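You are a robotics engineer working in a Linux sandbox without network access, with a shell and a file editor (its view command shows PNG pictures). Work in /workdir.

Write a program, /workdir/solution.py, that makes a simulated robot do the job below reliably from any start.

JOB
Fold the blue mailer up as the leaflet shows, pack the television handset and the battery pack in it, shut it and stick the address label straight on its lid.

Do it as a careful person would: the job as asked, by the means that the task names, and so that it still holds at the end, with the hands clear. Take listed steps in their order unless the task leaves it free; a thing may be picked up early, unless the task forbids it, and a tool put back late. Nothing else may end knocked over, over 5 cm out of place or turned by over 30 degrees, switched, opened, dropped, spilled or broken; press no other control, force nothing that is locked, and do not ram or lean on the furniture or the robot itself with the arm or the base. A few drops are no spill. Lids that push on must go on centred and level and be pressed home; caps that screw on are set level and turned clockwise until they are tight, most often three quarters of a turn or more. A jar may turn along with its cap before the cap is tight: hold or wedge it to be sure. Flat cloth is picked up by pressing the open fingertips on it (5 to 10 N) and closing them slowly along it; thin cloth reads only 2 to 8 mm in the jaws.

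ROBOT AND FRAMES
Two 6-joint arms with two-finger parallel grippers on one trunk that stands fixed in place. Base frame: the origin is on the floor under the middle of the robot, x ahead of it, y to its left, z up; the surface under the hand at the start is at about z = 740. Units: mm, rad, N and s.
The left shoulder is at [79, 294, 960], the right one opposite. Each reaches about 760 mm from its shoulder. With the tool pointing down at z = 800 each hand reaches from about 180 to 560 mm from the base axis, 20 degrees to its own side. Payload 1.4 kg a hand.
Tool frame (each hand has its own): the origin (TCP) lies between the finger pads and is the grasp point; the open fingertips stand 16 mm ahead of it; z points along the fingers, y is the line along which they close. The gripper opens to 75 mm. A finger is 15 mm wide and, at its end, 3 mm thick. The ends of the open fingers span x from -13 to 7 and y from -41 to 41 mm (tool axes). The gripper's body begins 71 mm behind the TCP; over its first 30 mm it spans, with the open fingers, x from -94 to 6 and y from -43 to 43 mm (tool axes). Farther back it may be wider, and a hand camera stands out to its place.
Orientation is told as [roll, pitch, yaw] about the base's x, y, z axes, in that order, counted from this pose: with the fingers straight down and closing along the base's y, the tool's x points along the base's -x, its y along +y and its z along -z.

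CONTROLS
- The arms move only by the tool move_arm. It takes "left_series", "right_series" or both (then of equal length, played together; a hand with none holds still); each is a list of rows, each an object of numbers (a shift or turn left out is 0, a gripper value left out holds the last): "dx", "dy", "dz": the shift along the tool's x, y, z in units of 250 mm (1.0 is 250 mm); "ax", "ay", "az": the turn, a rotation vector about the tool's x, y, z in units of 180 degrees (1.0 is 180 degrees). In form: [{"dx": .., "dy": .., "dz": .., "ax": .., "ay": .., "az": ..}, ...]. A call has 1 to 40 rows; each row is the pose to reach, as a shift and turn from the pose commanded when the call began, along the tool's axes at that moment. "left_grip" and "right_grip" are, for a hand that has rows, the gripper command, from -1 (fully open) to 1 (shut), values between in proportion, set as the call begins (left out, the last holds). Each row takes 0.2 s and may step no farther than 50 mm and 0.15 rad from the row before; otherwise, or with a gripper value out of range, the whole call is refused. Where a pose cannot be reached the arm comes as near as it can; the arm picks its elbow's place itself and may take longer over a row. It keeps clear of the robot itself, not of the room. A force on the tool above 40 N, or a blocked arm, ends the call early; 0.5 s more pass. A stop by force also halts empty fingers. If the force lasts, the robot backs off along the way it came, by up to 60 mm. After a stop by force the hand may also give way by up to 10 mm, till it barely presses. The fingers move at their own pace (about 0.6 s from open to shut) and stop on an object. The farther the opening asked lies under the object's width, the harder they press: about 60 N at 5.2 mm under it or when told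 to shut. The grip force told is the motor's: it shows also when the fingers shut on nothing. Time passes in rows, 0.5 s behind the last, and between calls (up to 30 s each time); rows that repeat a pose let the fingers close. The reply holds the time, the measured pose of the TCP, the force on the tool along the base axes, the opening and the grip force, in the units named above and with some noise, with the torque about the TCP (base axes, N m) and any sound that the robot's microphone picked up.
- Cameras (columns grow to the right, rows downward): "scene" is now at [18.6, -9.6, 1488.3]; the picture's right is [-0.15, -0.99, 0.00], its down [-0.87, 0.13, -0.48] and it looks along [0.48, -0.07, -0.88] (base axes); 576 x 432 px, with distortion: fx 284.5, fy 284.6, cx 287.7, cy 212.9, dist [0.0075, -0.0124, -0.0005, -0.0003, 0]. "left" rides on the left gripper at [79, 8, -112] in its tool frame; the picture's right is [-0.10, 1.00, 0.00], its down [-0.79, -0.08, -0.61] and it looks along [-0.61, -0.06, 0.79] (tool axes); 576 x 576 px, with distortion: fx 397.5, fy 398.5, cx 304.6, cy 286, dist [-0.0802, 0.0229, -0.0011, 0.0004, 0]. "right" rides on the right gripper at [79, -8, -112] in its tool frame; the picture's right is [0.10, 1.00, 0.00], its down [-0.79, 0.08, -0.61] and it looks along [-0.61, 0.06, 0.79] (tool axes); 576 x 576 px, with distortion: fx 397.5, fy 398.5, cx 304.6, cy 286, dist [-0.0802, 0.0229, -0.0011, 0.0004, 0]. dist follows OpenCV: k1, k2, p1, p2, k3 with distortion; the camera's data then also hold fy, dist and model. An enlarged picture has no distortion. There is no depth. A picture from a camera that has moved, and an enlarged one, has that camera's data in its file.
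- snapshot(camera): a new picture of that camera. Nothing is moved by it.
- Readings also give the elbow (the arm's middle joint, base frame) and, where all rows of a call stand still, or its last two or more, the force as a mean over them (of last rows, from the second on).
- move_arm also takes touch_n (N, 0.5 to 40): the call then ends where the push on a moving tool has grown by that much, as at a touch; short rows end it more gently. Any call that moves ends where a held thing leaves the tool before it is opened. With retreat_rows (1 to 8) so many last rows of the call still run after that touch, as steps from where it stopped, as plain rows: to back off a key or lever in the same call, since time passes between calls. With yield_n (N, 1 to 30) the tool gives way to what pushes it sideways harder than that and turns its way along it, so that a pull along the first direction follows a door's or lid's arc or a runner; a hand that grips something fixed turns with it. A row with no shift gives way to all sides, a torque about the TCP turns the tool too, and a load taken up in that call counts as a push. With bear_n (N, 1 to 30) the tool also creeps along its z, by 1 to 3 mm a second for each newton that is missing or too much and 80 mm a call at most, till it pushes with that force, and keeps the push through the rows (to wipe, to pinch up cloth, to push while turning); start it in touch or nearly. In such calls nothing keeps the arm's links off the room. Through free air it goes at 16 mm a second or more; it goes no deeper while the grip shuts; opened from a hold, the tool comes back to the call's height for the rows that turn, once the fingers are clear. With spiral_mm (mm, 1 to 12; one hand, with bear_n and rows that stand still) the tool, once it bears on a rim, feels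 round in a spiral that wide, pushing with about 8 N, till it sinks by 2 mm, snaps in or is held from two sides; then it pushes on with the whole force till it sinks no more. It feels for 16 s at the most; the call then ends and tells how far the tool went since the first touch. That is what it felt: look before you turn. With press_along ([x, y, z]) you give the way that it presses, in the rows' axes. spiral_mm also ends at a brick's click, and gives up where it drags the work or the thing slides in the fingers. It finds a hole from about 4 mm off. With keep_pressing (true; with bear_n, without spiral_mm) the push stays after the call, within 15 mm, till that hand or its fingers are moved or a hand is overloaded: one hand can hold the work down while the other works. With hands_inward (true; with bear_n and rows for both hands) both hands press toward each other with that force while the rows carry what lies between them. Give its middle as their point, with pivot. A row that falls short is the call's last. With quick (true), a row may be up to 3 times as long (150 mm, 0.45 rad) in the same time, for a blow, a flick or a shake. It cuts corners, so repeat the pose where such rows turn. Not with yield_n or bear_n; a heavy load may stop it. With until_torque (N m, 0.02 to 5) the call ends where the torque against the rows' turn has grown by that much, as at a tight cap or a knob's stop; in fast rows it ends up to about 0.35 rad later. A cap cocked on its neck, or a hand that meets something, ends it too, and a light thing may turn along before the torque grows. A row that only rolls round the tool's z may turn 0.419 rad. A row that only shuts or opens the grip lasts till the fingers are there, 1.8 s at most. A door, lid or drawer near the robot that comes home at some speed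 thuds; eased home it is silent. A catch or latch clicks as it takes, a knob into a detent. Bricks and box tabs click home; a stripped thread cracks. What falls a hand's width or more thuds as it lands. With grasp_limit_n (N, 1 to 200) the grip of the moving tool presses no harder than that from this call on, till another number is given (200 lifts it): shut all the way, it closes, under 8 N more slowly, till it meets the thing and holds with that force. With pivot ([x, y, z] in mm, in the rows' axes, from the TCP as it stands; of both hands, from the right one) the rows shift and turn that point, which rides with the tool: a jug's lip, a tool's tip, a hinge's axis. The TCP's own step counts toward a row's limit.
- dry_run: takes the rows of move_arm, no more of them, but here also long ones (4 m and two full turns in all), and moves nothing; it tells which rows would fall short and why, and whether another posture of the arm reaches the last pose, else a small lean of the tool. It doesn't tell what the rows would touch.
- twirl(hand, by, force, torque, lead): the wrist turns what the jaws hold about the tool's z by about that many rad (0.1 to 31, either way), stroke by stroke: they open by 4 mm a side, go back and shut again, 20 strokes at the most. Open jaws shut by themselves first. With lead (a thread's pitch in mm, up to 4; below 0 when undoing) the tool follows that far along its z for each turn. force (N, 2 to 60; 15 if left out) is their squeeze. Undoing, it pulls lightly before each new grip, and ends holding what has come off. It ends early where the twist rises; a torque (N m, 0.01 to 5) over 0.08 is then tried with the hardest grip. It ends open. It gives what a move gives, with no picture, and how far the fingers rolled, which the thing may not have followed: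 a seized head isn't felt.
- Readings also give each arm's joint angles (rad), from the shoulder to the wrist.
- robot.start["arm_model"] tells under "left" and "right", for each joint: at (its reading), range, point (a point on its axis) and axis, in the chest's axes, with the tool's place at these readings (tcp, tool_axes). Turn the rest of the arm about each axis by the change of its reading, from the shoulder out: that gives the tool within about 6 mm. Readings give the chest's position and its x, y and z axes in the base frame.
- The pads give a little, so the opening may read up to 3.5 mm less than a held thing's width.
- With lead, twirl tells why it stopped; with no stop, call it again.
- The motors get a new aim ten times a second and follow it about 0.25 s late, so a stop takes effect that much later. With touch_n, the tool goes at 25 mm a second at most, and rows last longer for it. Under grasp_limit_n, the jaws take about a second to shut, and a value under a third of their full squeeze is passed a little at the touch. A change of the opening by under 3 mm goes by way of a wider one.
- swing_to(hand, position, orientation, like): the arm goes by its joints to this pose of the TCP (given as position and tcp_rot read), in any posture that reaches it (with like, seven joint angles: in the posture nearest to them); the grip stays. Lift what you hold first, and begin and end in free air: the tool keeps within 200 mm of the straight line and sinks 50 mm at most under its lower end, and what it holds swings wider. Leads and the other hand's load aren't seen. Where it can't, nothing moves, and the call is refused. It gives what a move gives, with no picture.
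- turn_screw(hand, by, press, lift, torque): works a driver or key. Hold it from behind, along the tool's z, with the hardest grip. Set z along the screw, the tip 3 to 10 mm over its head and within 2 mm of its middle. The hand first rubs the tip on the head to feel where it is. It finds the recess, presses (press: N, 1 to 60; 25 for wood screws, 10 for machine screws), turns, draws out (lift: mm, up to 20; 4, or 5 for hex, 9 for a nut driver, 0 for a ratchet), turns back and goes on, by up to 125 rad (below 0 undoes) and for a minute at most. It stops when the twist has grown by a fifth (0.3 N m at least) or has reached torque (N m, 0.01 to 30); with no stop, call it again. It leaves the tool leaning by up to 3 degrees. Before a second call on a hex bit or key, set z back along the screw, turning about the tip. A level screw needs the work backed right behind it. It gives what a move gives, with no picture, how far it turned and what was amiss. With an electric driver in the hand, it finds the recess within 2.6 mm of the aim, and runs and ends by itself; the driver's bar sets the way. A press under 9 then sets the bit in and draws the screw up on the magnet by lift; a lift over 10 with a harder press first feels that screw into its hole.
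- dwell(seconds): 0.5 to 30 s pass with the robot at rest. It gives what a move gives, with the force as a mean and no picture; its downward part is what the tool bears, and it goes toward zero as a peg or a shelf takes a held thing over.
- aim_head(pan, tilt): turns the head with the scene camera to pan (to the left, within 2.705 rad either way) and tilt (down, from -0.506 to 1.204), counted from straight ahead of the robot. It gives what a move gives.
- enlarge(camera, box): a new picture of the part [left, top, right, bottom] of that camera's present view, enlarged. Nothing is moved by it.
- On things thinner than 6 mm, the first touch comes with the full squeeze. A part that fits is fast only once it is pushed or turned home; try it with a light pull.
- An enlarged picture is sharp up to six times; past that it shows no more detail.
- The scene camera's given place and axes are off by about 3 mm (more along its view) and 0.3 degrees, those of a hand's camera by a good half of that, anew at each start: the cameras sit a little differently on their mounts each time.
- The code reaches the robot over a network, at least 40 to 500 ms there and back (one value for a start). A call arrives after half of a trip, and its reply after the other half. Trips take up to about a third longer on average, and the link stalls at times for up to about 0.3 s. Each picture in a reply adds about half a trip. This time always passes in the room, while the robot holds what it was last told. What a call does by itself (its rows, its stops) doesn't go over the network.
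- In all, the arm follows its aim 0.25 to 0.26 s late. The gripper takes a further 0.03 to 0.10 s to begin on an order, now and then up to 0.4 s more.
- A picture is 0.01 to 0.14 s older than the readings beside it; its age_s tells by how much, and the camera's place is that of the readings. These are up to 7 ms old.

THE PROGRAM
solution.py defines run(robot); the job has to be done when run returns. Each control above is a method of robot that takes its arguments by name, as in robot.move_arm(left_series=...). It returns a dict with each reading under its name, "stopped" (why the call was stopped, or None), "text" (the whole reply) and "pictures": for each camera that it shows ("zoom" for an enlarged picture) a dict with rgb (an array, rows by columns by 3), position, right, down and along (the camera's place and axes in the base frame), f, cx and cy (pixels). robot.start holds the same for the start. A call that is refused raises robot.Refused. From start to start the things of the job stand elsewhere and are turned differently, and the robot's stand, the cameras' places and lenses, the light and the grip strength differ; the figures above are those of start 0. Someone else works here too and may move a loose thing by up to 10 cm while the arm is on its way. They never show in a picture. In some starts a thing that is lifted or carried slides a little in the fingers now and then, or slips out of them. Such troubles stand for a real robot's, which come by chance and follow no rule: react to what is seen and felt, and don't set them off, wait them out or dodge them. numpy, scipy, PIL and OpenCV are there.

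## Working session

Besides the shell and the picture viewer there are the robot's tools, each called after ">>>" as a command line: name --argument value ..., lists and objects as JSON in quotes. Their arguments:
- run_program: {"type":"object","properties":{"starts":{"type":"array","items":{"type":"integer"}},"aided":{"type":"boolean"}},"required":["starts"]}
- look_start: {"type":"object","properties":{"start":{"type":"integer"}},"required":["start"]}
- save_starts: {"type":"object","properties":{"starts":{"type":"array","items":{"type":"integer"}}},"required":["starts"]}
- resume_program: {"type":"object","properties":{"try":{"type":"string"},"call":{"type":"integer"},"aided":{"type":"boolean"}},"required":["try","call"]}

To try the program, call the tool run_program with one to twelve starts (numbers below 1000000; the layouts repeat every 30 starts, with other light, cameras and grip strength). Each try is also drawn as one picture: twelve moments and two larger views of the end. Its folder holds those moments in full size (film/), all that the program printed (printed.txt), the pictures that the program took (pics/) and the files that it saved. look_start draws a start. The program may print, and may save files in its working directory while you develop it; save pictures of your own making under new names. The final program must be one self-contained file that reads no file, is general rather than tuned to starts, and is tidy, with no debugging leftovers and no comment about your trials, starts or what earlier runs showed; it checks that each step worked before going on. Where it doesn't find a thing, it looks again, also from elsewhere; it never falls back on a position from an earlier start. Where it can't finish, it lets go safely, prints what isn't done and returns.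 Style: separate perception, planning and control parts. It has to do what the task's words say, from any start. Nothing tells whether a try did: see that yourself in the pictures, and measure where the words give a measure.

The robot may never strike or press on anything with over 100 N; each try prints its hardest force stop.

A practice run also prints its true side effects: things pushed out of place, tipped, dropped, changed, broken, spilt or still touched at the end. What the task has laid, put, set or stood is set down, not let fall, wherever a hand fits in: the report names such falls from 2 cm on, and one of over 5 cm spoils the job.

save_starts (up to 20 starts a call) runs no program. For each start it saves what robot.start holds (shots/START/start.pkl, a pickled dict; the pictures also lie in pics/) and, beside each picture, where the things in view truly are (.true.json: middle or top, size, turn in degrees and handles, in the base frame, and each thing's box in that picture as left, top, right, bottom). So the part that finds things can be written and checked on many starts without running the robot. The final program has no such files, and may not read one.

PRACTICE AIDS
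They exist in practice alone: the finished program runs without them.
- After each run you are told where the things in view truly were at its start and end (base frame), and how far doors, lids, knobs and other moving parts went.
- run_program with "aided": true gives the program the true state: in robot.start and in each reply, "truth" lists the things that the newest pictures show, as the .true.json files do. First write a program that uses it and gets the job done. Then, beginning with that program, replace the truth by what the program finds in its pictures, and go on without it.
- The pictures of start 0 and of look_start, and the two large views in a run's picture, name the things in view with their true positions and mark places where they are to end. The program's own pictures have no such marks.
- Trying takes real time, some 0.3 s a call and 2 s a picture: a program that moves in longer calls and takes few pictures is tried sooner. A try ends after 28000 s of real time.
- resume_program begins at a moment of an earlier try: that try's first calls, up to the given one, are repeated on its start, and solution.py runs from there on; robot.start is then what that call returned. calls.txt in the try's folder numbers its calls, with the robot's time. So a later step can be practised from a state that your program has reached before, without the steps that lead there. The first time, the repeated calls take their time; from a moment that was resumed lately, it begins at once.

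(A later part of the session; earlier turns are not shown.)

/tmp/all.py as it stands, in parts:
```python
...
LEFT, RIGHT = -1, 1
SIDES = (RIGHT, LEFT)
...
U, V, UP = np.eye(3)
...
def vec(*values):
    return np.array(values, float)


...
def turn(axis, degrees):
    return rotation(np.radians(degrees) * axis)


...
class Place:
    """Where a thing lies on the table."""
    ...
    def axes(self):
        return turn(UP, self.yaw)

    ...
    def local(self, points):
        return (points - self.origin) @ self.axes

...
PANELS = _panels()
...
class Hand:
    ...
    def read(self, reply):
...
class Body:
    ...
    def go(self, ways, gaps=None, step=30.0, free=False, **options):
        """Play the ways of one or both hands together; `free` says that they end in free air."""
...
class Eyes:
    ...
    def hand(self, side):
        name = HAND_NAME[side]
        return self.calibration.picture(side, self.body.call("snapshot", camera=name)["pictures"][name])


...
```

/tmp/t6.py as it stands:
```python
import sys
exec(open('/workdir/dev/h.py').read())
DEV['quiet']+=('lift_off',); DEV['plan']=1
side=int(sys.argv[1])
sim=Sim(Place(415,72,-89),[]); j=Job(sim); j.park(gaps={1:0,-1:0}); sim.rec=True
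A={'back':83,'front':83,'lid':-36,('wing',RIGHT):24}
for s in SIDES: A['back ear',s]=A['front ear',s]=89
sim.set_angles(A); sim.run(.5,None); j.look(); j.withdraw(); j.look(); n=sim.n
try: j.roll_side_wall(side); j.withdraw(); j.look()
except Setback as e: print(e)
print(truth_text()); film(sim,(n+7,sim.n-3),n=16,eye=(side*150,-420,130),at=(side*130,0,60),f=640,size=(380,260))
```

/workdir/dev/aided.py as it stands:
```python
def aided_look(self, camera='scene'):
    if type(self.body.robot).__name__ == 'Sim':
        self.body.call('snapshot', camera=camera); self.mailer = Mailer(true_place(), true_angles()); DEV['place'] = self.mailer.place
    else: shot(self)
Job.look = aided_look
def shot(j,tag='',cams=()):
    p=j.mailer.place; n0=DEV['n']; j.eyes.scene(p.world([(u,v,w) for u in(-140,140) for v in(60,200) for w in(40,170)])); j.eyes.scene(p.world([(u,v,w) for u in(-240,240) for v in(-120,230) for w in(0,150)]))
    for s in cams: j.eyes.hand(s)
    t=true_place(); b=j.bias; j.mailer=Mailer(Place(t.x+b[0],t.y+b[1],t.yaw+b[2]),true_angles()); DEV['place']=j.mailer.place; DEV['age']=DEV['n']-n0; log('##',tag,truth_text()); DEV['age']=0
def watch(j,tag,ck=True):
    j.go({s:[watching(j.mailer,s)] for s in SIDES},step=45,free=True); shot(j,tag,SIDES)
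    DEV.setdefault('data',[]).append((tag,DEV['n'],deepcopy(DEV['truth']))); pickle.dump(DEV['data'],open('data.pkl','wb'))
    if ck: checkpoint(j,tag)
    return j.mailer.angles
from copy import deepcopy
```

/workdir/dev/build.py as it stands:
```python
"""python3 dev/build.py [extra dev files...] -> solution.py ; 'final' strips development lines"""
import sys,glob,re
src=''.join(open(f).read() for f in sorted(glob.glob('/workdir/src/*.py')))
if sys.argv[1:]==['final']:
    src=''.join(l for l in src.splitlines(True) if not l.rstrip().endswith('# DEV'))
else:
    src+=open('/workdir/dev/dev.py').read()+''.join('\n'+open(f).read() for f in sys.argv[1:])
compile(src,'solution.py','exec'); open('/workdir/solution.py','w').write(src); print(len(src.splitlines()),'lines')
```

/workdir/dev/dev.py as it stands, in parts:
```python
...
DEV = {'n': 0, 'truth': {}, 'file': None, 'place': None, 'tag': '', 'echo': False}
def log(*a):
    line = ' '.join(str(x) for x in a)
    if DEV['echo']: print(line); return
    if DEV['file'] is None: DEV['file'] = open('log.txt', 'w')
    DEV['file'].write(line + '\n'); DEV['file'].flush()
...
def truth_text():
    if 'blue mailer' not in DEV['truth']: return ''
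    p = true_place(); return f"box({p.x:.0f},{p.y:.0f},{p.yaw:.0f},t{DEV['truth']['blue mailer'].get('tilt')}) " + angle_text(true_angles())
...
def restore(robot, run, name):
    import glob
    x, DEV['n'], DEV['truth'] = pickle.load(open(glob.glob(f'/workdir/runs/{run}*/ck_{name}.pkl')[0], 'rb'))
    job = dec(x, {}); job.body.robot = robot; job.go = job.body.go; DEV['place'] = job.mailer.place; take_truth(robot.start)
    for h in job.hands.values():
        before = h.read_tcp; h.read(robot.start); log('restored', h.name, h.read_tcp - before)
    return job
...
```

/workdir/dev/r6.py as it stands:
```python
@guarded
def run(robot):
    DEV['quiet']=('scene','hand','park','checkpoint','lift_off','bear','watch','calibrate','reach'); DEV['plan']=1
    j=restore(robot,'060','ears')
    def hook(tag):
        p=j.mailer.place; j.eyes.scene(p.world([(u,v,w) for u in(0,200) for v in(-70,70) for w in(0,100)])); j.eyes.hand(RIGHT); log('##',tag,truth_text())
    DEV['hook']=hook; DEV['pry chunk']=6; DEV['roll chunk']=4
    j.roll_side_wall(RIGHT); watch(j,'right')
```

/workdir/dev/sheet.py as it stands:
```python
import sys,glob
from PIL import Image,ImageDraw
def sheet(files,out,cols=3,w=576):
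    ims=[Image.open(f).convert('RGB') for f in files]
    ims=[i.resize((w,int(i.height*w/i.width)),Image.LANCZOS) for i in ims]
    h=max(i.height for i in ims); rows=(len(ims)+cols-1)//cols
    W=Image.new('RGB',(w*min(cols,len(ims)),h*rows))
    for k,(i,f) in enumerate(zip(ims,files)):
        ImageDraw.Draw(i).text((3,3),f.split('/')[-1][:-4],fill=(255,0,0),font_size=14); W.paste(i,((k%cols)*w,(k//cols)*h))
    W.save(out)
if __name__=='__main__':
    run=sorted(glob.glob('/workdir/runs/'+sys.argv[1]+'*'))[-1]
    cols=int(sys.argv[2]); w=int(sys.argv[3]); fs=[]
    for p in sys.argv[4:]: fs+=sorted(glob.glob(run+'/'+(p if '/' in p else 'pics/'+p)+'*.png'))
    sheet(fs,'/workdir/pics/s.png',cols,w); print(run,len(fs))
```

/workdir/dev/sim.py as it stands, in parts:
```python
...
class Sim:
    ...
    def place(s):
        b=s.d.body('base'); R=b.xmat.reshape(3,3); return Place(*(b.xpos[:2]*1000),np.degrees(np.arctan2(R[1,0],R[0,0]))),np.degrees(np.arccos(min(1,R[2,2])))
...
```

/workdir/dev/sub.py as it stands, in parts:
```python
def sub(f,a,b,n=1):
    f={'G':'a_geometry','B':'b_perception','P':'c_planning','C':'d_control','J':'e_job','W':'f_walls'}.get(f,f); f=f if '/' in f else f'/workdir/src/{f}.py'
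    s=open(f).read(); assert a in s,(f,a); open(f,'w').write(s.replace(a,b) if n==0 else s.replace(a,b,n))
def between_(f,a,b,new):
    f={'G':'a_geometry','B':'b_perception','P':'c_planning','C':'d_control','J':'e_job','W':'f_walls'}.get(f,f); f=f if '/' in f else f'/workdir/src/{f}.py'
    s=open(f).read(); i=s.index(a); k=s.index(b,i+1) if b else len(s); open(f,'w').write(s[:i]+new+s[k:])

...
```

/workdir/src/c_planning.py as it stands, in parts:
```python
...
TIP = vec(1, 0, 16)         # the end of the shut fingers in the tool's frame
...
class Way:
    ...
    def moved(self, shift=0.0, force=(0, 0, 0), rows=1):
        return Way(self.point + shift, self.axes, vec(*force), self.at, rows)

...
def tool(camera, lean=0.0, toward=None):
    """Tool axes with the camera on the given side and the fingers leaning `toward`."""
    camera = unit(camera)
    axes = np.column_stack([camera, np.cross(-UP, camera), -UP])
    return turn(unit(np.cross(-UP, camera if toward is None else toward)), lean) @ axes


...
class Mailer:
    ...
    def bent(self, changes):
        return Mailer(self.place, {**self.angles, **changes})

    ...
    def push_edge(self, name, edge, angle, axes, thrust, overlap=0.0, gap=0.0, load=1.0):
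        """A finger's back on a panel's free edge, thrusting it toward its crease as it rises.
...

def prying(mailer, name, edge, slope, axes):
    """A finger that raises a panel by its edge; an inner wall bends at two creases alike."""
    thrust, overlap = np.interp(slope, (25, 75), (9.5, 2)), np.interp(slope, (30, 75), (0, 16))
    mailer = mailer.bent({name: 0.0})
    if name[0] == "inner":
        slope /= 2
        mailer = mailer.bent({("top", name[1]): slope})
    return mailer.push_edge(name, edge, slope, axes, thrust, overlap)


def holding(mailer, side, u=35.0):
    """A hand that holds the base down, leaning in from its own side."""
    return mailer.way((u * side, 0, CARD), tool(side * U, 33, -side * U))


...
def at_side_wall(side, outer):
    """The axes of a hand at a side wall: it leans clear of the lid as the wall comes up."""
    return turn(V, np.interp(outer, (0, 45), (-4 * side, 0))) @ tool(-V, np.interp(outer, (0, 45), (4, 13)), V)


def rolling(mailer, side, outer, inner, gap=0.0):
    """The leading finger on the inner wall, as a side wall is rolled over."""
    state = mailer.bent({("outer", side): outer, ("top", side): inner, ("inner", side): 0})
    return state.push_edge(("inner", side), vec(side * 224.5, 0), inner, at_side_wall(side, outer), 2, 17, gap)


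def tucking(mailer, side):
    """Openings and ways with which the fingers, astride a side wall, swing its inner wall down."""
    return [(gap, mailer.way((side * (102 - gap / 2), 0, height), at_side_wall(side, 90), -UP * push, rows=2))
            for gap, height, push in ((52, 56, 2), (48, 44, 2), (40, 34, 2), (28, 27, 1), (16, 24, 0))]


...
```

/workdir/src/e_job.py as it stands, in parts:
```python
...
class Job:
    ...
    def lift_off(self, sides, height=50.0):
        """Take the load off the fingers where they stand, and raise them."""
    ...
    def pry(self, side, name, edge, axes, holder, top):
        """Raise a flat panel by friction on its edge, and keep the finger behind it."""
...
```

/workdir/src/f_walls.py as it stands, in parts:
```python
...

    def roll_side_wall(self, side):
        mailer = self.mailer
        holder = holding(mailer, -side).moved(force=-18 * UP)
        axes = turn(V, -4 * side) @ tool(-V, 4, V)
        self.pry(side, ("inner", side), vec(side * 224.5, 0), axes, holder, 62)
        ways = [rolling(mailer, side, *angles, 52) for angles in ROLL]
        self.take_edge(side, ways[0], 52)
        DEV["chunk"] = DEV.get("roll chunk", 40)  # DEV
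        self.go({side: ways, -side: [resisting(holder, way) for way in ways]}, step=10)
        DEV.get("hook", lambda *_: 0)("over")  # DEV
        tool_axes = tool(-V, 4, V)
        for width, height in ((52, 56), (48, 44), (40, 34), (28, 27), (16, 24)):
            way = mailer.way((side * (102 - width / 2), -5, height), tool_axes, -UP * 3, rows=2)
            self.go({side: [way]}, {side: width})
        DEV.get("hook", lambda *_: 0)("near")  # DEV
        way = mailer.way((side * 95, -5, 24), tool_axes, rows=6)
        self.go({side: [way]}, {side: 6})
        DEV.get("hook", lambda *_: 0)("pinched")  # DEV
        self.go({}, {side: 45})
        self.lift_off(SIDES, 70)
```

>>> resume_program --try "060_start19" --call 208 --aided true

```text
start 19: the program ran to its end; ended at 510 s after 9 calls; force stops 0; side effects: order is still touched; order right inner is still touched; picture: runs/062_start19/film.png
truly, at the start (base frame, mm): blue mailer middle [344.0, -33.0, 741.0], turned -100.0 degrees; television handset middle [586.0, 404.0, 749.0], turned -23.0 degrees; blue mailer inside top [348.0, -34.0, 743.0], turned -100.0 degrees; battery pack middle [577.0, 236.0, 748.0], turned 178.0 degrees; address label middle [426.0, -299.0, 815.0], turned -80.0 degrees; blue mailer right outer wall middle [321.0, -160.0, 741.0], turned to -0.0 degrees (shut 90.0, open 0.0); blue mailer right front ear middle [241.0, -135.0, 741.0], turned to -0.0 degrees (shut 90.0, open 0.0); blue mailer right wall top middle [315.0, -193.0, 741.0], turned to 0.0 degrees (shut 90.0, open 0.0); blue mailer front wall middle [261.0, -18.0, 741.0], turned to -0.0 degrees (shut 90.0, open 0.0); blue mailer right back ear middle [405.0, -165.0, 741.0], turned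 to 0.0 degrees (shut 90.0, open 0.0); blue mailer right inner wall middle [310.0, -226.0, 741.0], turned to 0.0 degrees (shut 90.0, open 0.0); blue mailer back wall middle [427.0, -48.0, 741.0], turned to -0.0 degrees (shut 90.0, open 0.0); blue mailer left front ear middle [283.0, 98.0, 741.0], turned to -0.0 degrees (shut 90.0, open 0.0); blue mailer left inner wall middle [379.0, 160.0, 741.0], turned to 0.0 degrees (shut 90.0, open 0.0); blue mailer left wall top middle [373.0, 127.0, 741.0], turned to 0.0 degrees (shut 90.0, open 0.0); blue mailer left outer wall middle [367.0, 94.0, 741.0], turned to -0.0 degrees (shut 90.0, open 0.0)
truly, at the end (base frame, mm): blue mailer middle [414.0, 72.0, 741.0], turned -86.0 degrees; television handset middle [586.0, 404.0, 749.0], turned -23.0 degrees; blue mailer inside top [418.0, 72.0, 743.0], turned -86.0 degrees; battery pack middle [577.0, 236.0, 748.0], turned 178.0 degrees; address label middle [426.0, -299.0, 815.0], turned -80.0 degrees; blue mailer right inner wall middle [428.0, -116.0, 767.0], turned to 15.0 degrees (shut 90.0, open 0.0); blue mailer left back ear middle [441.0, 170.0, 773.0], turned to 87.3 degrees (shut 90.0, open 0.0); blue mailer front wall middle [357.0, 67.0, 772.0], turned to 83.2 degrees (shut 90.0, open 0.0); blue mailer right wall top middle [426.0, -90.0, 746.0], turned to 23.6 degrees (shut 90.0, open 0.0); blue mailer back wall middle [472.0, 76.0, 772.0], turned to 82.8 degrees (shut 90.0, open 0.0); blue mailer left outer wall middle [404.0, 200.0, 742.0], turned to 0.0 degrees (shut 90.0, open 0.0); blue mailer left front ear middle [348.0, 186.0, 770.0], turned to -0.6 degrees (shut 90.0, open 0.0); blue mailer right outer wall middle [424.0, -57.0, 743.0], turned to 2.7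 degrees (shut 90.0, open 0.0); blue mailer left wall top middle [402.0, 234.0, 742.0], turned to 0.7 degrees (shut 90.0, open 0.0); blue mailer right front ear middle [387.0, -26.0, 773.0], turned to 89.5 degrees (shut 90.0, open 0.0); blue mailer right back ear middle [455.0, -21.0, 773.0], turned to 88.5 degrees (shut 90.0, open 0.0)
truly, parts that move: blue mailer right outer wall turns from 90 (shut) to 0 (open) degrees: -0 at the start, -0 to 4.1 on the way, 2.7 at the end; blue mailer right front ear turns from 90 (shut) to 0 (open) degrees: -0 at the start, -0 to 89.6 on the way, 89.5 at the end; blue mailer right wall top turns from 90 (shut) to 0 (open) degrees: 0 at the start, 0 to 23.6 on the way, 23.6 at the end; blue mailer front wall turns from 90 (shut) to 0 (open) degrees: -0 at the start, -0 to 83.2 on the way, 83.2 at the end; blue mailer right back ear turns from 90 (shut) to 0 (open) degrees: 0 at the start, 0 to 88.5 on the way, 88.5 at the end; blue mailer right inner wall turns from 90 (shut) to 0 (open) degrees: 0 at the start, 0 to 15 on the way, 15 at the end; blue mailer back wall turns from 90 (shut) to 0 (open) degrees: -0 at the start, -0 to 82.9 on the way, 82.8 at the end; blue mailer left front ear turns from 90 (shut) to 0 (open) degrees: -0 at the start, -0.6 to -0 on the way, -0.6 at the end
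EXC NameError("name 'ROLL' is not defined")
```

```bash
cd /workdir && cut -c1-220 runs/062*/log.txt; python3 dev/sheet.py 062 4 400 'pics/*'
```

```text
restored right [0.  0.4 0. ]
restored left [-0.5  0.4  0. ]
[212] pry<roll_side_wall t=500 |r[219  -1  -3] P[-7.9  0.6 -3.8] g0 plan[227   0   0][-10   0  -4] |l[-35  -6   0] P[  4.5  -0.1 -18.2] g0 plan[-35   0   2][  5   0 -20] box(414,72,-86,t0) F=83 B=83 L=-37 Rfe=90 Lbe=87
[213] pry<roll_side_wall t=502 |r[219  -1   5] P[-7.8  0.5 -0.7] g0 plan[227   0   6][-9  0 -1] Rbe=88 Rt=3 Ri=4
[214] pry<roll_side_wall t=504 |r[214  -1  23] P[-7.5  0.1 -1.7] g0 plan[223   0  24][-9  0 -2] Rt=12 Ri=12
[215] pry<roll_side_wall t=506 |r[210  -1  34] P[-5.7  0.2 -2.3] g0 plan[215   0  37][-7  0 -3] Rt=18 Ri=15
[216] pry<roll_side_wall t=508 |r[205  -1  43] P[-4.4  0.4 -3.5] g0 plan[204   0  44][-4  0 -3] Ro=4 Rt=22
[217] pry<roll_side_wall t=510 |r[205  -1  42] P[-4.5  0.2 -1.8] g0 plan[199   1  45][-4  0 -3] |l[-37  -7  -1] P[  1.4  -0.1 -18.4] g0 plan[-35   0   2][  2   0 -20] Ro=3 Rt=24
Traceback (most recent call last):
  File "solution.py", line 1484, in run
    try: f(robot)
         ~^^^^^^^
  File "solution.py", line 1569, in run
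    j.roll_side_wall(RIGHT); watch(j,'right')
    ~~~~~~~~~~~~~~~~^^^^^^^
  File "solution.py", line 1419, in roll_side_wall
    ways = [rolling(mailer, side, *angles, 52) for angles in ROLL]
                                                             ^^^^
NameError: name 'ROLL' is not defined

real time 37Traceback (most recent call last):
  File "/workdir/dev/sheet.py", line 15, in <module>
    sheet(fs,'/workdir/pics/s.png',cols,w); print(run,len(fs))
    ~~~~~^^^^^^^^^^^^^^^^^^^^^^^^^^^^^^^^^
  File "/workdir/dev/sheet.py", line 6, in sheet
    h=max(i.height for i in ims); rows=(len(ims)+cols-1)//cols
ValueError: max() iterable argument is empty
```

View /workdir/pics/s.png

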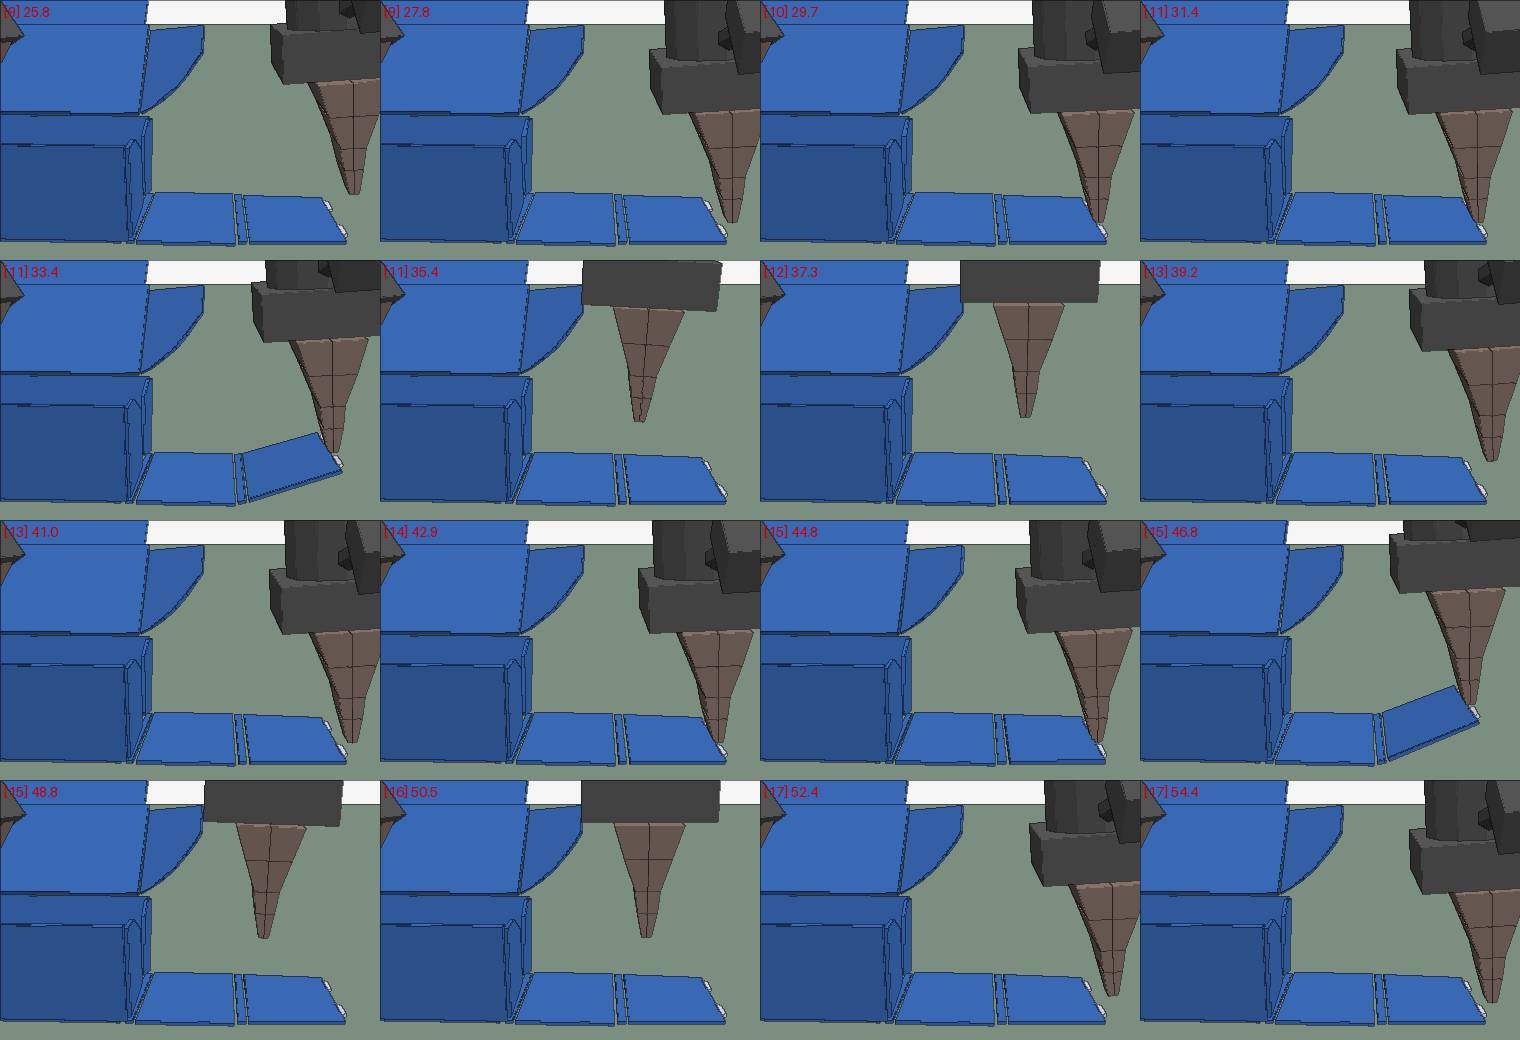

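```bash
cd /workdir && cat dev/sub.py; cat > /tmp/ed.py <<'EOF'
exec(open('/workdir/dev/sub.py').read())
between_(P,'def prying','def holding','''def prying(mailer, name, edge, slope, axes):
    """A finger that raises a panel by its edge; an inner wall bends at three creases."""
    mailer, thrust = mailer.bent({name: 0.0}), np.interp(slope, (25, 60), (9.5, 3.5))
    if name[0] == "inner":
        outer = np.interp(slope, (25, 60), (0, 9))
        slope = (slope - outer) / 2
        mailer = mailer.bent({("outer", name[1]): outer, ("top", name[1]): slope})
    return mailer.push_edge(name, edge, slope, axes, thrust)


''')
between_(P,'def rolling','def tucking','''def rolling(mailer, side, outer, gap):
    """The leading finger on the inner wall as a side wall comes up; it slips in from the edge."""
    bend = np.interp(outer, (42, 72, 88, 92), (26, 29, 36, 46))
    state = mailer.bent({("outer", side): outer, ("top", side): bend, ("inner", side): 0})
    return state.push_edge(("inner", side), vec(side * 224.5, 0), bend, at_side_wall(side, outer),
                           2, np.interp(outer, (30, 70), (0, 17)), gap)


''')
f='/workdir/src/f_walls.py'
s=open(f).read(); s=s[:s.index('    def roll_side_wall')]+'''    def roll_side_wall(self, side):
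        mailer = self.mailer
        holder = holding(mailer, -side).moved(force=-18 * UP)
        self.pry(side, ("inner", side), vec(side * 224.5, 0), at_side_wall(side, 0), holder, 60)
        DEV["chunk"] = DEV.get("roll chunk", 40)  # DEV
        self.go({side: [rolling(mailer, side, outer, 0) for outer in (20, 32, 44)]}, step=10)
        DEV["chunk"] = DEV.get("roll chunk", 40)  # DEV
        self.go({side: [rolling(mailer, side, outer, 52) for outer in (60, 72, 88, 92)]}, {side: 52}, step=10)
        DEV.get("hook", lambda *_: 0)("over")  # DEV
        for gap, way in tucking(mailer, side):
            self.go({side: [way]}, {side: gap})
        DEV.get("hook", lambda *_: 0)("near")  # DEV
        self.go({side: [replace(way.moved(mailer.place.axes @ U * side), rows=6)]}, {side: 6})
        DEV.get("hook", lambda *_: 0)("pinched")  # DEV
        self.go({}, {side: 30})
        self.lift_off(SIDES, 70)
'''
open(f,'w').write(s)
EOF
python3 /tmp/ed.py; sed -i 's/Sim(Place(415,72,-89),\[\])/Sim(Place(415,72,-89),[],mu=(.62,.5,.4))/' /tmp/t6.py; python3 /tmp/t6.py 1 2>&1 | cut -c1-220 | tail -n +5; sed -i "s/DEV\['pry chunk'\]=6; //" dev/r6.py; python3 dev/build.py dev/aided.py dev/r6.py
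```

```text
def sub(f,a,b,n=1):
    f={'G':'a_geometry','B':'b_perception','P':'c_planning','C':'d_control','J':'e_job','W':'f_walls'}.get(f,f); f=f if '/' in f else f'/workdir/src/{f}.py'
    s=open(f).read(); assert a in s,(f,a); open(f,'w').write(s.replace(a,b) if n==0 else s.replace(a,b,n))
def between_(f,a,b,new):
    f={'G':'a_geometry','B':'b_perception','P':'c_planning','C':'d_control','J':'e_job','W':'f_walls'}.get(f,f); f=f if '/' in f else f'/workdir/src/{f}.py'
    s=open(f).read(); i=s.index(a); k=s.index(b,i+1) if b else len(s); open(f,'w').write(s[:i]+new+s[k:])

G,B,P,C,J,W="GBPCJW"
[8] pry<roll_side_wall t=18 |r[228   1   1] P[-9.5 -0.1 -4.2] g-0 plan[227   0   0][-9  0 -4]    L.f+0>base0:12 L.f-0>base0:12 R.f+0>table:17,innerR:10
[9] pry<roll_side_wall t=24 |r[176   4  65] P[-0.  -0.1 -1.3] g-0 plan[197   0  65][-3  0 -2] |l[-32   1   6] P[  1.7   0.3 -19.9] g-0 plan[-35   0   2][  2   0 -20]    L.f+0>base0:12 L.f-0>base0:13 R.f+0>table:0,innerR:
[10] pry<roll_side_wall t=25 |r[238  -1  19] P[0.  0.  0.2] g-0 plan[236   0  19][0 0 0]    L.f+0>base0:11 L.f-0>base0:13
[12] pry<roll_side_wall t=31 |r[227   1   1] P[-9.4 -0.1 -4.2] g-0 plan[227   0   0][-9  0 -4]    L.f+0>base0:11 L.f-0>base0:13 R.f+0>table:11,innerR:10
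[13] pry<roll_side_wall t=36 |r[176   4  65] P[-0.  -0.1 -1.3] g-0 plan[197   0  65][-3  0 -2]    L.f+0>base0:11 L.f-0>base0:13 R.f+0>table:0,innerR:10
[14] pry<roll_side_wall t=38 |r[238  -1  19] P[0.  0.  0.2] g-0 plan[236   0  19][0 0 0]    L.f+0>base0:11 L.f-0>base0:13
[16] pry<roll_side_wall t=43 |r[227   1   1] P[-9.4 -0.1 -4.2] g-0 plan[227   0   0][-9  0 -4] |l[-30   1   6] P[  4.6   0.1 -19.5] g-0 plan[-35   0   2][  5   0 -20] box(415,73,-89,t0)   L.f+0>base0:11 L.f-0>base0:13 R.
[17] pry<roll_side_wall t=49 |r[176   4  65] P[-0.  -0.1 -1.3] g-0 plan[197   0  65][-3  0 -2]    L.f+0>base0:11 L.f-0>base0:13 R.f+0>table:0,innerR:10
[18] pry<roll_side_wall t=51 |r[238  -1  19] P[0.  0.  0.2] g-0 plan[236   0  19][0 0 0]    L.f+0>base0:11 L.f-0>base0:13
[20] pry<roll_side_wall t=56 |r[227   1   1] P[-9.4 -0.1 -4.2] g-0 plan[227   0   0][-9  0 -4]    L.f+0>base0:11 L.f-0>base0:13 R.f+0>table:11,innerR:10
[21] pry<roll_side_wall t=62 |r[176   4  65] P[-0.  -0.1 -1.3] g-0 plan[197   0  65][-3  0 -2] |l[-28   1   6] P[  0.8   0.  -19.1] g-0 plan[-35   0   2][  2   0 -20]    L.f+0>base0:10 L.f-0>base0:13 R.f+0>table:0,innerR
[22] pry<roll_side_wall t=63 |r[238  -1  19] P[0.  0.  0.2] g-0 plan[236   0  19][0 0 0]    L.f+0>base0:10 L.f-0>base0:13
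an edge of the card keeps slipping off the finger
box(415,73,-89,t0) F=83 B=79 L=-38 Rfe=89 Rbe=89 Rw=24 Lfe=89 Lbe=89
1567 lines
```

>>> resume_program --try "060_start19" --call 208 --aided true

```text
start 19: the program ran to its end; ended at 539 s after 31 calls; force stops 0; side effects: none; picture: runs/063_start19/film.png
truly, at the start (base frame, mm): blue mailer middle [344.0, -33.0, 741.0], turned -100.0 degrees; television handset middle [586.0, 404.0, 749.0], turned -23.0 degrees; blue mailer inside top [348.0, -34.0, 743.0], turned -100.0 degrees; battery pack middle [577.0, 236.0, 748.0], turned 178.0 degrees; address label middle [426.0, -299.0, 815.0], turned -80.0 degrees; blue mailer right outer wall middle [321.0, -160.0, 741.0], turned to -0.0 degrees (shut 90.0, open 0.0); blue mailer right front ear middle [241.0, -135.0, 741.0], turned to -0.0 degrees (shut 90.0, open 0.0); blue mailer right wall top middle [315.0, -193.0, 741.0], turned to 0.0 degrees (shut 90.0, open 0.0); blue mailer front wall middle [261.0, -18.0, 741.0], turned to -0.0 degrees (shut 90.0, open 0.0); blue mailer right back ear middle [405.0, -165.0, 741.0], turned to 0.0 degrees (shut 90.0, open 0.0); blue mailer right inner wall middle [310.0, -226.0, 741.0], turned to 0.0 degrees (shut 90.0, open 0.0); blue mailer back wall middle [427.0, -48.0, 741.0], turned to -0.0 degrees (shut 90.0, open 0.0); blue mailer left front ear middle [283.0, 98.0, 741.0], turned to -0.0 degrees (shut 90.0, open 0.0); blue mailer left inner wall middle [379.0, 160.0, 741.0], turned to 0.0 degrees (shut 90.0, open 0.0); blue mailer left wall top middle [373.0, 127.0, 741.0], turned to 0.0 degrees (shut 90.0, open 0.0); blue mailer left outer wall middle [367.0, 94.0, 741.0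], turned to -0.0 degrees (shut 90.0, open 0.0)
truly, at the end (base frame, mm): blue mailer middle [414.0, 103.0, 741.0], turned -89.0 degrees; television handset middle [586.0, 404.0, 749.0], turned -23.0 degrees; blue mailer inside top [418.0, 103.0, 743.0], turned -89.0 degrees; battery pack middle [577.0, 236.0, 748.0], turned 178.0 degrees; address label middle [426.0, -299.0, 815.0], turned -80.0 degrees; blue mailer left front ear middle [353.0, 220.0, 770.0], turned to -0.6 degrees (shut 90.0, open 0.0); blue mailer left inner wall middle [409.0, 299.0, 742.0], turned to 0.2 degrees (shut 90.0, open 0.0); blue mailer left wall top middle [410.0, 266.0, 742.0], turned to 0.7 degrees (shut 90.0, open 0.0); blue mailer right inner wall middle [416.0, -27.0, 821.0], turned to 5.8 degrees (shut 90.0, open 0.0); blue mailer left outer wall middle [411.0, 232.0, 742.0], turned to 0.0 degrees (shut 90.0, open 0.0); blue mailer right wall top middle [417.0, -37.0, 789.0], turned to 55.1 degrees (shut 90.0, open 0.0); label feeder middle [465.0, -292.0, 777.0], turned -80.0 degrees; blue mailer left back ear middle [446.0, 199.0, 773.0], turned to 87.3 degrees (shut 90.0, open 0.0); blue mailer left lid wing middle [511.0, 214.0, 839.0], turned to -1.2 degrees (shut 90.0, open 0.0); blue mailer right outer wall middle [416.0, -17.0, 764.0], turned to 46.7 degrees (shut 90.0, open 0.0); blue mailer right lid wing middle [508.0, -3.0, 846.0], turned to 24.7 degrees (shut 90.0, open 0.0)
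truly, parts that move: blue mailer right outer wall turns from 90 (shut) to 0 (open) degrees: -0 at the start, -0 to 84.7 on the way, 46.7 at the end; blue mailer right front ear turns from 90 (shut) to 0 (open) degrees: -0 at the start, -0 to 107.9 on the way, 89.5 at the end; blue mailer right wall top turns from 90 (shut) to 0 (open) degrees: 0 at the start, 0 to 95.9 on the way, 55.1 at the end; blue mailer front wall turns from 90 (shut) to 0 (open) degrees: -0 at the start, -0 to 84.6 on the way, 83.3 at the end; blue mailer right back ear turns from 90 (shut) to 0 (open) degrees: 0 at the start, 0 to 109.9 on the way, 88.4 at the end; blue mailer right inner wall turns from 90 (shut) to 0 (open) degrees: 0 at the start, 0 to 16.7 on the way, 5.8 at the end; blue mailer back wall turns from 90 (shut) to 0 (open) degrees: -0 at the start, -0 to 84.6 on the way, 82.4 at the end; blue mailer left front ear turns from 90 (shut) to 0 (open) degrees: -0 at the start, -0.6 to -0 on the way, -0.6 at the end
ck right 239
```

```bash
cd /workdir && cut -c1-220 runs/063*/log.txt; python3 dev/sheet.py 063 4 400 'pics/*'
```

```text
restored right [0.  0.4 0. ]
restored left [-0.5  0.4  0. ]
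[212] pry<roll_side_wall t=500 |r[219  -2  -3] P[-7.8  0.4 -3.3] g0 plan[227   0   0][-10   0  -4] |l[-35  -6   0] P[  4.5   0.  -18.4] g0 plan[-35   0   2][  5   0 -20] box(414,72,-86,t0) F=83 B=83 L=-37 Rfe=90 Lbe=87
[213] pry<roll_side_wall t=506 |r[193  -1  62] P[-2.6  0.  -0.7] g0 plan[197   0  65][-3  0 -2] |l[-37  -6  -1] P[  1.5   0.1 -18.5] g0 plan[-35   0   2][  2   0 -20] Rbe=88 Ro=9 Rt=32 Ri=15
[214] roll_side_wall<run t=508 |r[173  -1  83] P[-1.8  0.   0.3] g0 plan[176   0  87][-2  0 -1] Ro=22 Rt=36
[215] roll_side_wall<run t=509 |r[147   0 100] P[-1.4  0.2 -0.7] g0 plan[150   1 100][-2  0 -1] Ro=36 Rt=39
[216] roll_side_wall<run t=510 |r[140   0 103] P[-1.4  0.3 -0.5] g0 plan[143   1 102][-2  0 -1] Ro=38 Rt=41
[217] roll_side_wall<run t=512 |r[113  -1  97] P[-0.8 -0.1 -0.7] g52 plan[119   0  98][-2  0 -2] Ro=58 Rt=61
[218] roll_side_wall<run t=514 |r[88 -1 79] P[-0.9 -0.  -1.1] g52 plan[87  0 83][-1  0 -3] Ro=67 Rt=80
[219] roll_side_wall<run t=515 |r[82 -1 66] P[-0.7  0.4 -3.6] g52 plan[79  0 65][ 0  0 -3] Rfe=95 Rbe=97 Ro=70 Rt=89 Ri=17
## over box(414,72,-86,t0) F=83 B=83 L=-37? Rfe=95 Rbe=97 Rw=25 Ro=70 Rt=89 Ri=17 Lbe=87
[222] roll_side_wall<run t=517 |r[76 -1 62] P[-0.7  0.8 -4.7] g52 plan[76  0 56][ 0  0 -2] F=84 B=84 Rfe=108 Rbe=110 Ro=76 Rt=88
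[223] roll_side_wall<run t=519 |r[77  1 61] P[-1.3  1.8 -9. ] g48 plan[78  0 44][ 0  0 -2] Rfe=107 Rbe=109 Rt=90 Ri=14
[224] roll_side_wall<run t=520 |r[79  1 61] P[ -1.8   2.8 -12.8] g41 plan[82  0 34][ 0  0 -2] Rfe=108 Ro=78 Rt=93 Ri=9
[225] roll_side_wall<run t=522 |r[83  1 61] P[ -2.    3.5 -14.5] g28 plan[88  0 27][ 0  0 -1] Rbe=108 Ro=80 Rt=95 Ri=5
[226] roll_side_wall<run t=523 |r[88  1 61] P[ -1.8   3.8 -14.8] g16 plan[94  0 24][0 0 0] Rfe=106 Rbe=106 Ro=81 Rt=96 Ri=2
## near box(414,72,-86,t0) F=84 B=84 L=-37? Rfe=106 Rbe=106 Rw=25 Ro=81 Rt=96 Ri=2 Lbe=87
[229] roll_side_wall<run t=526 |r[89  2 61] P[ -1.7   3.6 -14.7] g6 plan[95  0 24][0 0 0] F=85 B=85 Ro=83 Rt=94 Ri=3
## pinched box(414,72,-86,t0) F=85 B=85 L=-37? Rfe=106 Rbe=106 Rw=25 Ro=83 Rt=94 Ri=3 Lbe=87
[232] roll_side_wall<run t=529 |r[89  2 64] P[ -1.8   3.9 -15.9] g30 plan[95  0 24][0 0 0] F=83 B=83 Rfe=90 Rbe=88 Ro=85 Rt=87 Ri=7
## right box(414,103,-89,t0) F=83? B=82? L=-37? Rfe=90? Rbe=88? Rw=25 Ro=47 Rt=55 Ri=6 Lbe=87
=== checkpoint right at call 239
real time 108
/workdir/runs/063_start19 10
```

View /workdir/pics/s.png

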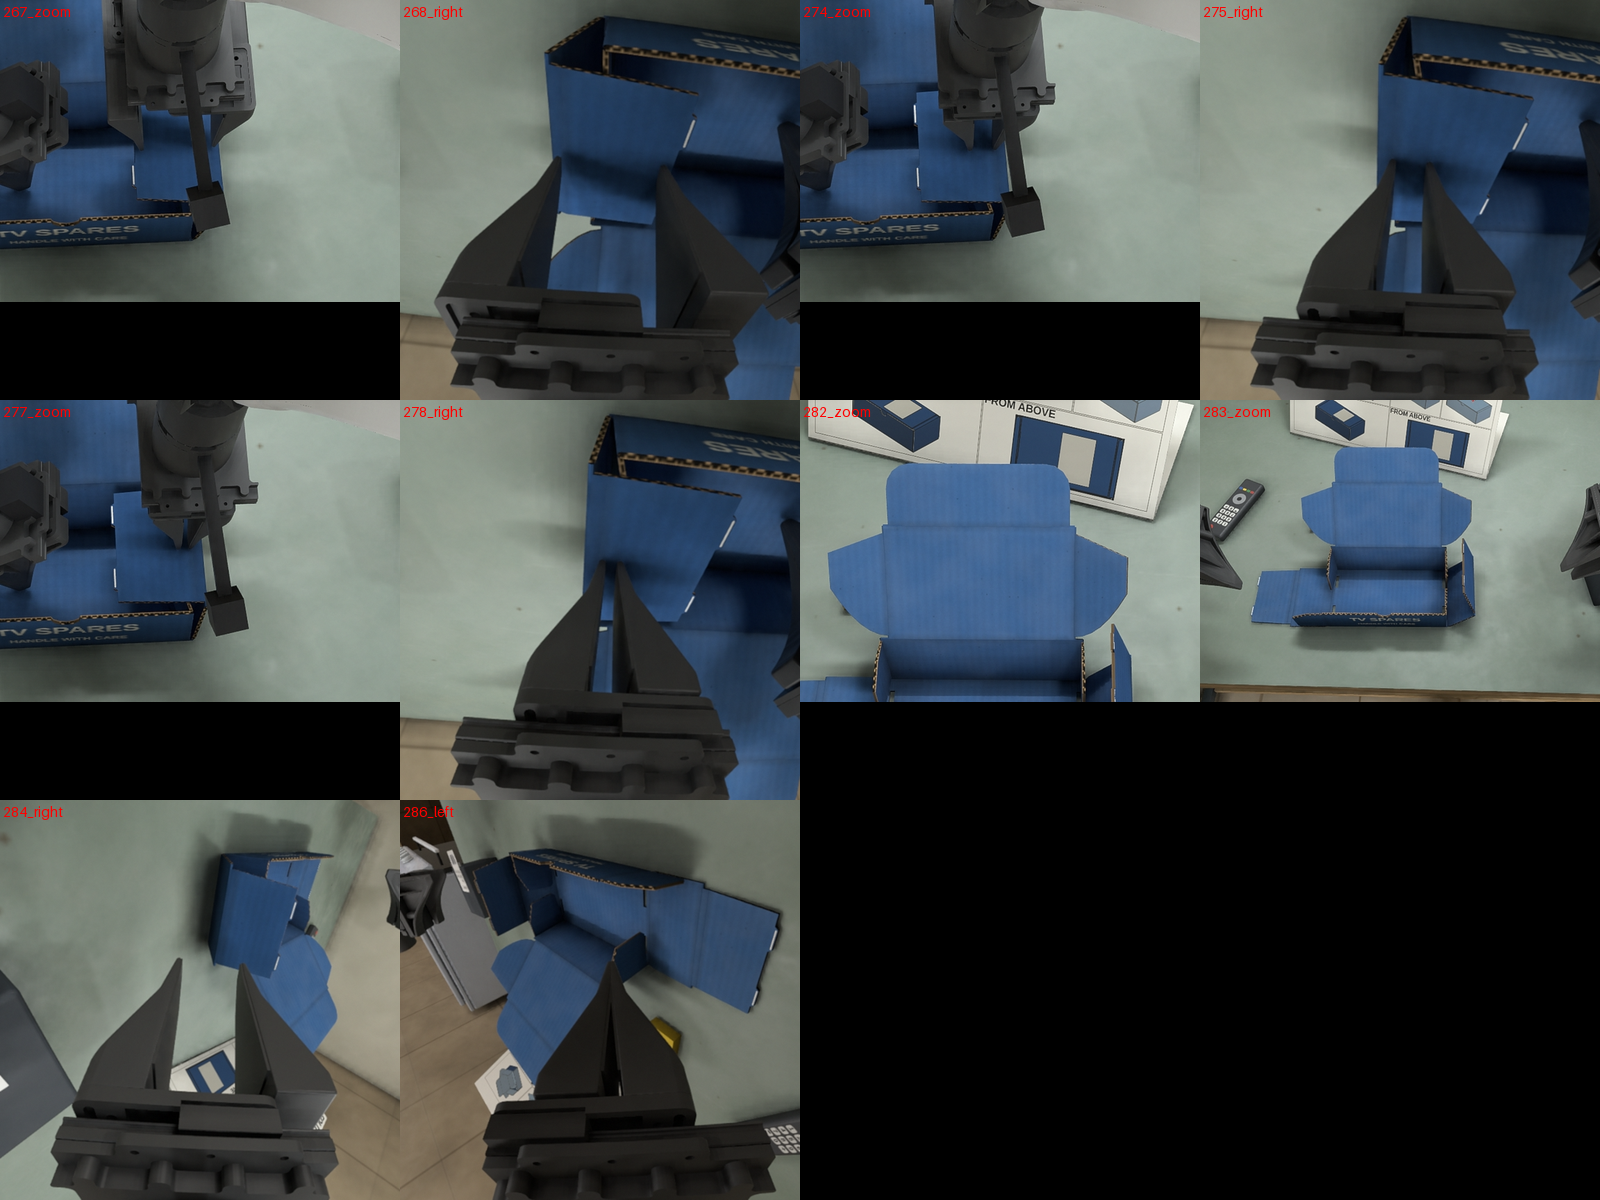

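```bash
cd /workdir && cat > /tmp/ed.py <<'EOF'
exec(open('/workdir/dev/sub.py').read())
between_(P,'def at_side_wall','def route','''def at_side_wall(side, forward=4.0, inward=4.0):
    return turn(V, inward * side) @ tool(-V, forward, V)


def rolling(mailer, side, outer):
    """The shut fingers on the inner wall's edge as a side wall comes up."""
    state = mailer.bent({("outer", side): outer, ("top", side): 26, ("inner", side): 0})
    return state.push_edge(("inner", side), vec(side * 224.5, 0), 26,
                           at_side_wall(side, 4 + outer / 5, outer / 5 - 4), 2)


# The opening, and for each way the inner fingertip's u and w, the hand's lean and the push's u and w.
ROLL_OVER = ((62, ((108, 99, 10, -2, -1), (82, 86, 22, -1, -1), (72, 72, 25, 0, -2), (44, 72, 25, -2, -2))),
             (52, ((48, 56, 10, -1, -3),)), (46, ((54, 40, 3, 0, -2),)), (34, ((66, 27, 0, 0, -2),)),
             (20, ((80, 21, 0, 0, 0),)), (5, ((93, 21, 0, 0, 0),)))


def rolling_over(mailer, side):
    """Openings and ways with which the fingers, astride a side wall, tuck its inner wall in."""
    return [(gap, [mailer.way((side * u, 0, w), at_side_wall(side, 13, lean), (side * out, 0, up),
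                              TIP - vec(0, side * gap / 2, 0), 3) for u, w, lean, out, up in ways])
            for gap, ways in ROLL_OVER]


''')
between_(W,'    def roll_side_wall',None,'''    def roll_side_wall(self, side):
        mailer = self.mailer
        holder = holding(mailer, -side, 45).moved(force=-18 * UP)
        self.pry(side, ("inner", side), vec(side * 224.5, 0), at_side_wall(side, 4, -4), holder, 60)
        self.go({side: [rolling(mailer, side, outer) for outer in (20, 32, 44)]}, step=10)
        for gap, ways in rolling_over(mailer, side):
            DEV["chunk"] = DEV.get("roll chunk", 40)  # DEV
            self.go({side: ways}, {side: gap}, step=10)
            DEV.get("hook", lambda *_: 0)(gap)  # DEV
        self.go({}, {side: 30})
        self.lift_off([side], 100)
        self.lift_off([-side], 80)
''')
EOF
python3 /tmp/ed.py; cat > /tmp/k.py <<'EOF'
exec(open('/workdir/dev/h.py').read())
m=Mailer(Place(415,70,-90),dict.fromkeys(PANELS,0.))
for side in SIDES:
  for gap,ways in rolling_over(m,side):
    for w in ways: print(side,gap,m.place.local(w.point).round(),m.place.local(w.tcp+w.axes@(TIP+vec(0,side*gap/2,0))).round())
EOF
python3 /tmp/k.py
```

```text
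1 62 [108.  -0.  99.] [ 47.  -0. 110.]
1 62 [82. -0. 86.] [ 25.  -0. 109.]
1 62 [72. -0. 72.] [16. -0. 98.]
1 62 [44. -0. 72.] [-12.   0.  98.]
1 52 [48. -0. 56.] [-3.  0. 65.]
1 46 [54. -0. 40.] [ 8. -0. 42.]
1 34 [66. -0. 27.] [32. -0. 27.]
1 20 [80. -0. 21.] [60. -0. 21.]
1 5 [93. -0. 21.] [88. -0. 21.]
-1 62 [-108.    0.   99.] [-47.   0. 110.]
-1 62 [-82.   0.  86.] [-25.   0. 109.]
-1 62 [-72.   0.  72.] [-16.   0.  98.]
-1 62 [-44.   0.  72.] [12. -0. 98.]
-1 52 [-48.   0.  56.] [ 3. -0. 65.]
-1 46 [-54.   0.  40.] [-8.  0. 42.]
-1 34 [-66.   0.  27.] [-32.   0.  27.]
-1 20 [-80.   0.  21.] [-60.   0.  21.]
-1 5 [-93.   0.  21.] [-88.   0.  21.]
```

```bash
cd /workdir && sed -i 's|TIP - vec(0, side \* gap / 2, 0), 3)|TIP + vec(0, side * gap / 2, 0), 3)|' src/c_planning.py && sed -i 's/TIP+vec(0,side/TIP-vec(0,side/' /tmp/k.py && python3 /tmp/k.py | head -9; cat > dev/r6.py <<'EOF'
@guarded
def run(robot):
    DEV['quiet']=('scene','hand','park','checkpoint','bear','watch','calibrate','reach'); DEV['plan']=1
    j=restore(robot,'060','ears')
    def hook(tag):
        if tag in(62,34,20,5): j.eyes.hand(RIGHT); log('##',tag,truth_text())
    DEV['hook']=hook; DEV['roll chunk']=5
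    j.roll_side_wall(RIGHT); watch(j,'right')
EOF
python3 dev/build.py dev/aided.py dev/r6.py
```

```text
1 62 [108.  -0.  99.] [169.  -0.  88.]
1 62 [82. -0. 86.] [139.  -0.  63.]
1 62 [72. -0. 72.] [128.  -0.  46.]
1 62 [44. -0. 72.] [100.  -0.  46.]
1 52 [48. -0. 56.] [99. -0. 47.]
1 46 [54. -0. 40.] [100.  -0.  38.]
1 34 [66. -0. 27.] [100.  -0.  27.]
1 20 [80. -0. 21.] [100.  -0.  21.]
1 5 [93. -0. 21.] [98. -0. 21.]
1568 lines
```

>>> resume_program --try "060_start19" --call 208 --aided true

```text
start 19: the program ran to its end; ended at 538 s after 27 calls; force stops 0; side effects: none; picture: runs/064_start19/film.png
truly, at the start (base frame, mm): blue mailer middle [344.0, -33.0, 741.0], turned -100.0 degrees; television handset middle [586.0, 404.0, 749.0], turned -23.0 degrees; blue mailer inside top [348.0, -34.0, 743.0], turned -100.0 degrees; battery pack middle [577.0, 236.0, 748.0], turned 178.0 degrees; address label middle [426.0, -299.0, 815.0], turned -80.0 degrees; blue mailer right outer wall middle [321.0, -160.0, 741.0], turned to -0.0 degrees (shut 90.0, open 0.0); blue mailer right front ear middle [241.0, -135.0, 741.0], turned to -0.0 degrees (shut 90.0, open 0.0); blue mailer right wall top middle [315.0, -193.0, 741.0], turned to 0.0 degrees (shut 90.0, open 0.0); blue mailer front wall middle [261.0, -18.0, 741.0], turned to -0.0 degrees (shut 90.0, open 0.0); blue mailer right back ear middle [405.0, -165.0, 741.0], turned to 0.0 degrees (shut 90.0, open 0.0); blue mailer right inner wall middle [310.0, -226.0, 741.0], turned to 0.0 degrees (shut 90.0, open 0.0); blue mailer back wall middle [427.0, -48.0, 741.0], turned to -0.0 degrees (shut 90.0, open 0.0); blue mailer left front ear middle [283.0, 98.0, 741.0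], turned to -0.0 degrees (shut 90.0, open 0.0); blue mailer left inner wall middle [379.0, 160.0, 741.0], turned to 0.0 degrees (shut 90.0, open 0.0); blue mailer left wall top middle [373.0, 127.0, 741.0], turned to 0.0 degrees (shut 90.0, open 0.0); blue mailer left outer wall middle [367.0, 94.0, 741.0], turned to -0.0 degrees (shut 90.0, open 0.0)
truly, at the end (base frame, mm): blue mailer middle [414.0, 72.0, 741.0], turned -86.0 degrees; television handset middle [586.0, 404.0, 749.0], turned -23.0 degrees; blue mailer inside top [418.0, 72.0, 743.0], turned -86.0 degrees; battery pack middle [577.0, 236.0, 748.0], turned 178.0 degrees; address label middle [426.0, -299.0, 815.0], turned -80.0 degrees; blue mailer right wall top middle [424.0, -64.0, 792.0], turned to 51.0 degrees (shut 90.0, open 0.0); blue mailer left inner wall middle [399.0, 267.0, 742.0], turned to 0.2 degrees (shut 90.0, open 0.0); blue mailer right inner wall middle [422.0, -35.0, 805.0], turned to 60.4 degrees (shut 90.0, open 0.0); blue mailer left wall top middle [402.0, 234.0, 742.0], turned to 0.7 degrees (shut 90.0, open 0.0); blue mailer left front ear middle [348.0, 186.0, 770.0], turned to -0.6 degrees (shut 90.0, open 0.0); label feeder middle [465.0, -292.0, 777.0], turned -80.0 degrees; blue mailer right outer wall middle [423.0, -46.0, 765.0], turned to 51.1 degrees (shut 90.0, open 0.0); blue mailer left outer wall middle [404.0, 200.0, 742.0], turned to 0.0 degrees (shut 90.0, open 0.0); blue mailer right front ear middle [388.0, -26.0, 773.0], turned to 88.6 degrees (shut 90.0, open 0.0); blue mailer right lid wing middle [513.0, -28.0, 847.0], turned to 24.7 degrees (shut 90.0, open 0.0); blue mailer left lid wing middle [504.0, 188.0, 840.0], turned to -1.2 degrees (shut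 90.0, open 0.0)
truly, parts that move: blue mailer right outer wall turns from 90 (shut) to 0 (open) degrees: -0 at the start, -0 to 90.8 on the way, 51.1 at the end; blue mailer right front ear turns from 90 (shut) to 0 (open) degrees: -0 at the start, -0 to 94.1 on the way, 88.6 at the end; blue mailer right wall top turns from 90 (shut) to 0 (open) degrees: 0 at the start, 0 to 90.5 on the way, 51 at the end; blue mailer front wall turns from 90 (shut) to 0 (open) degrees: -0 at the start, -0 to 83.9 on the way, 83.3 at the end; blue mailer right back ear turns from 90 (shut) to 0 (open) degrees: 0 at the start, 0 to 93.7 on the way, 88.5 at the end; blue mailer right inner wall turns from 90 (shut) to 0 (open) degrees: 0 at the start, 0 to 111.5 on the way, 60.4 at the end; blue mailer back wall turns from 90 (shut) to 0 (open) degrees: -0 at the start, -0 to 83.9 on the way, 82.9 at the end; blue mailer left front ear turns from 90 (shut) to 0 (open) degrees: -0 at the start, -0.6 to -0 on the way, -0.6 at the end
ck right 235
```

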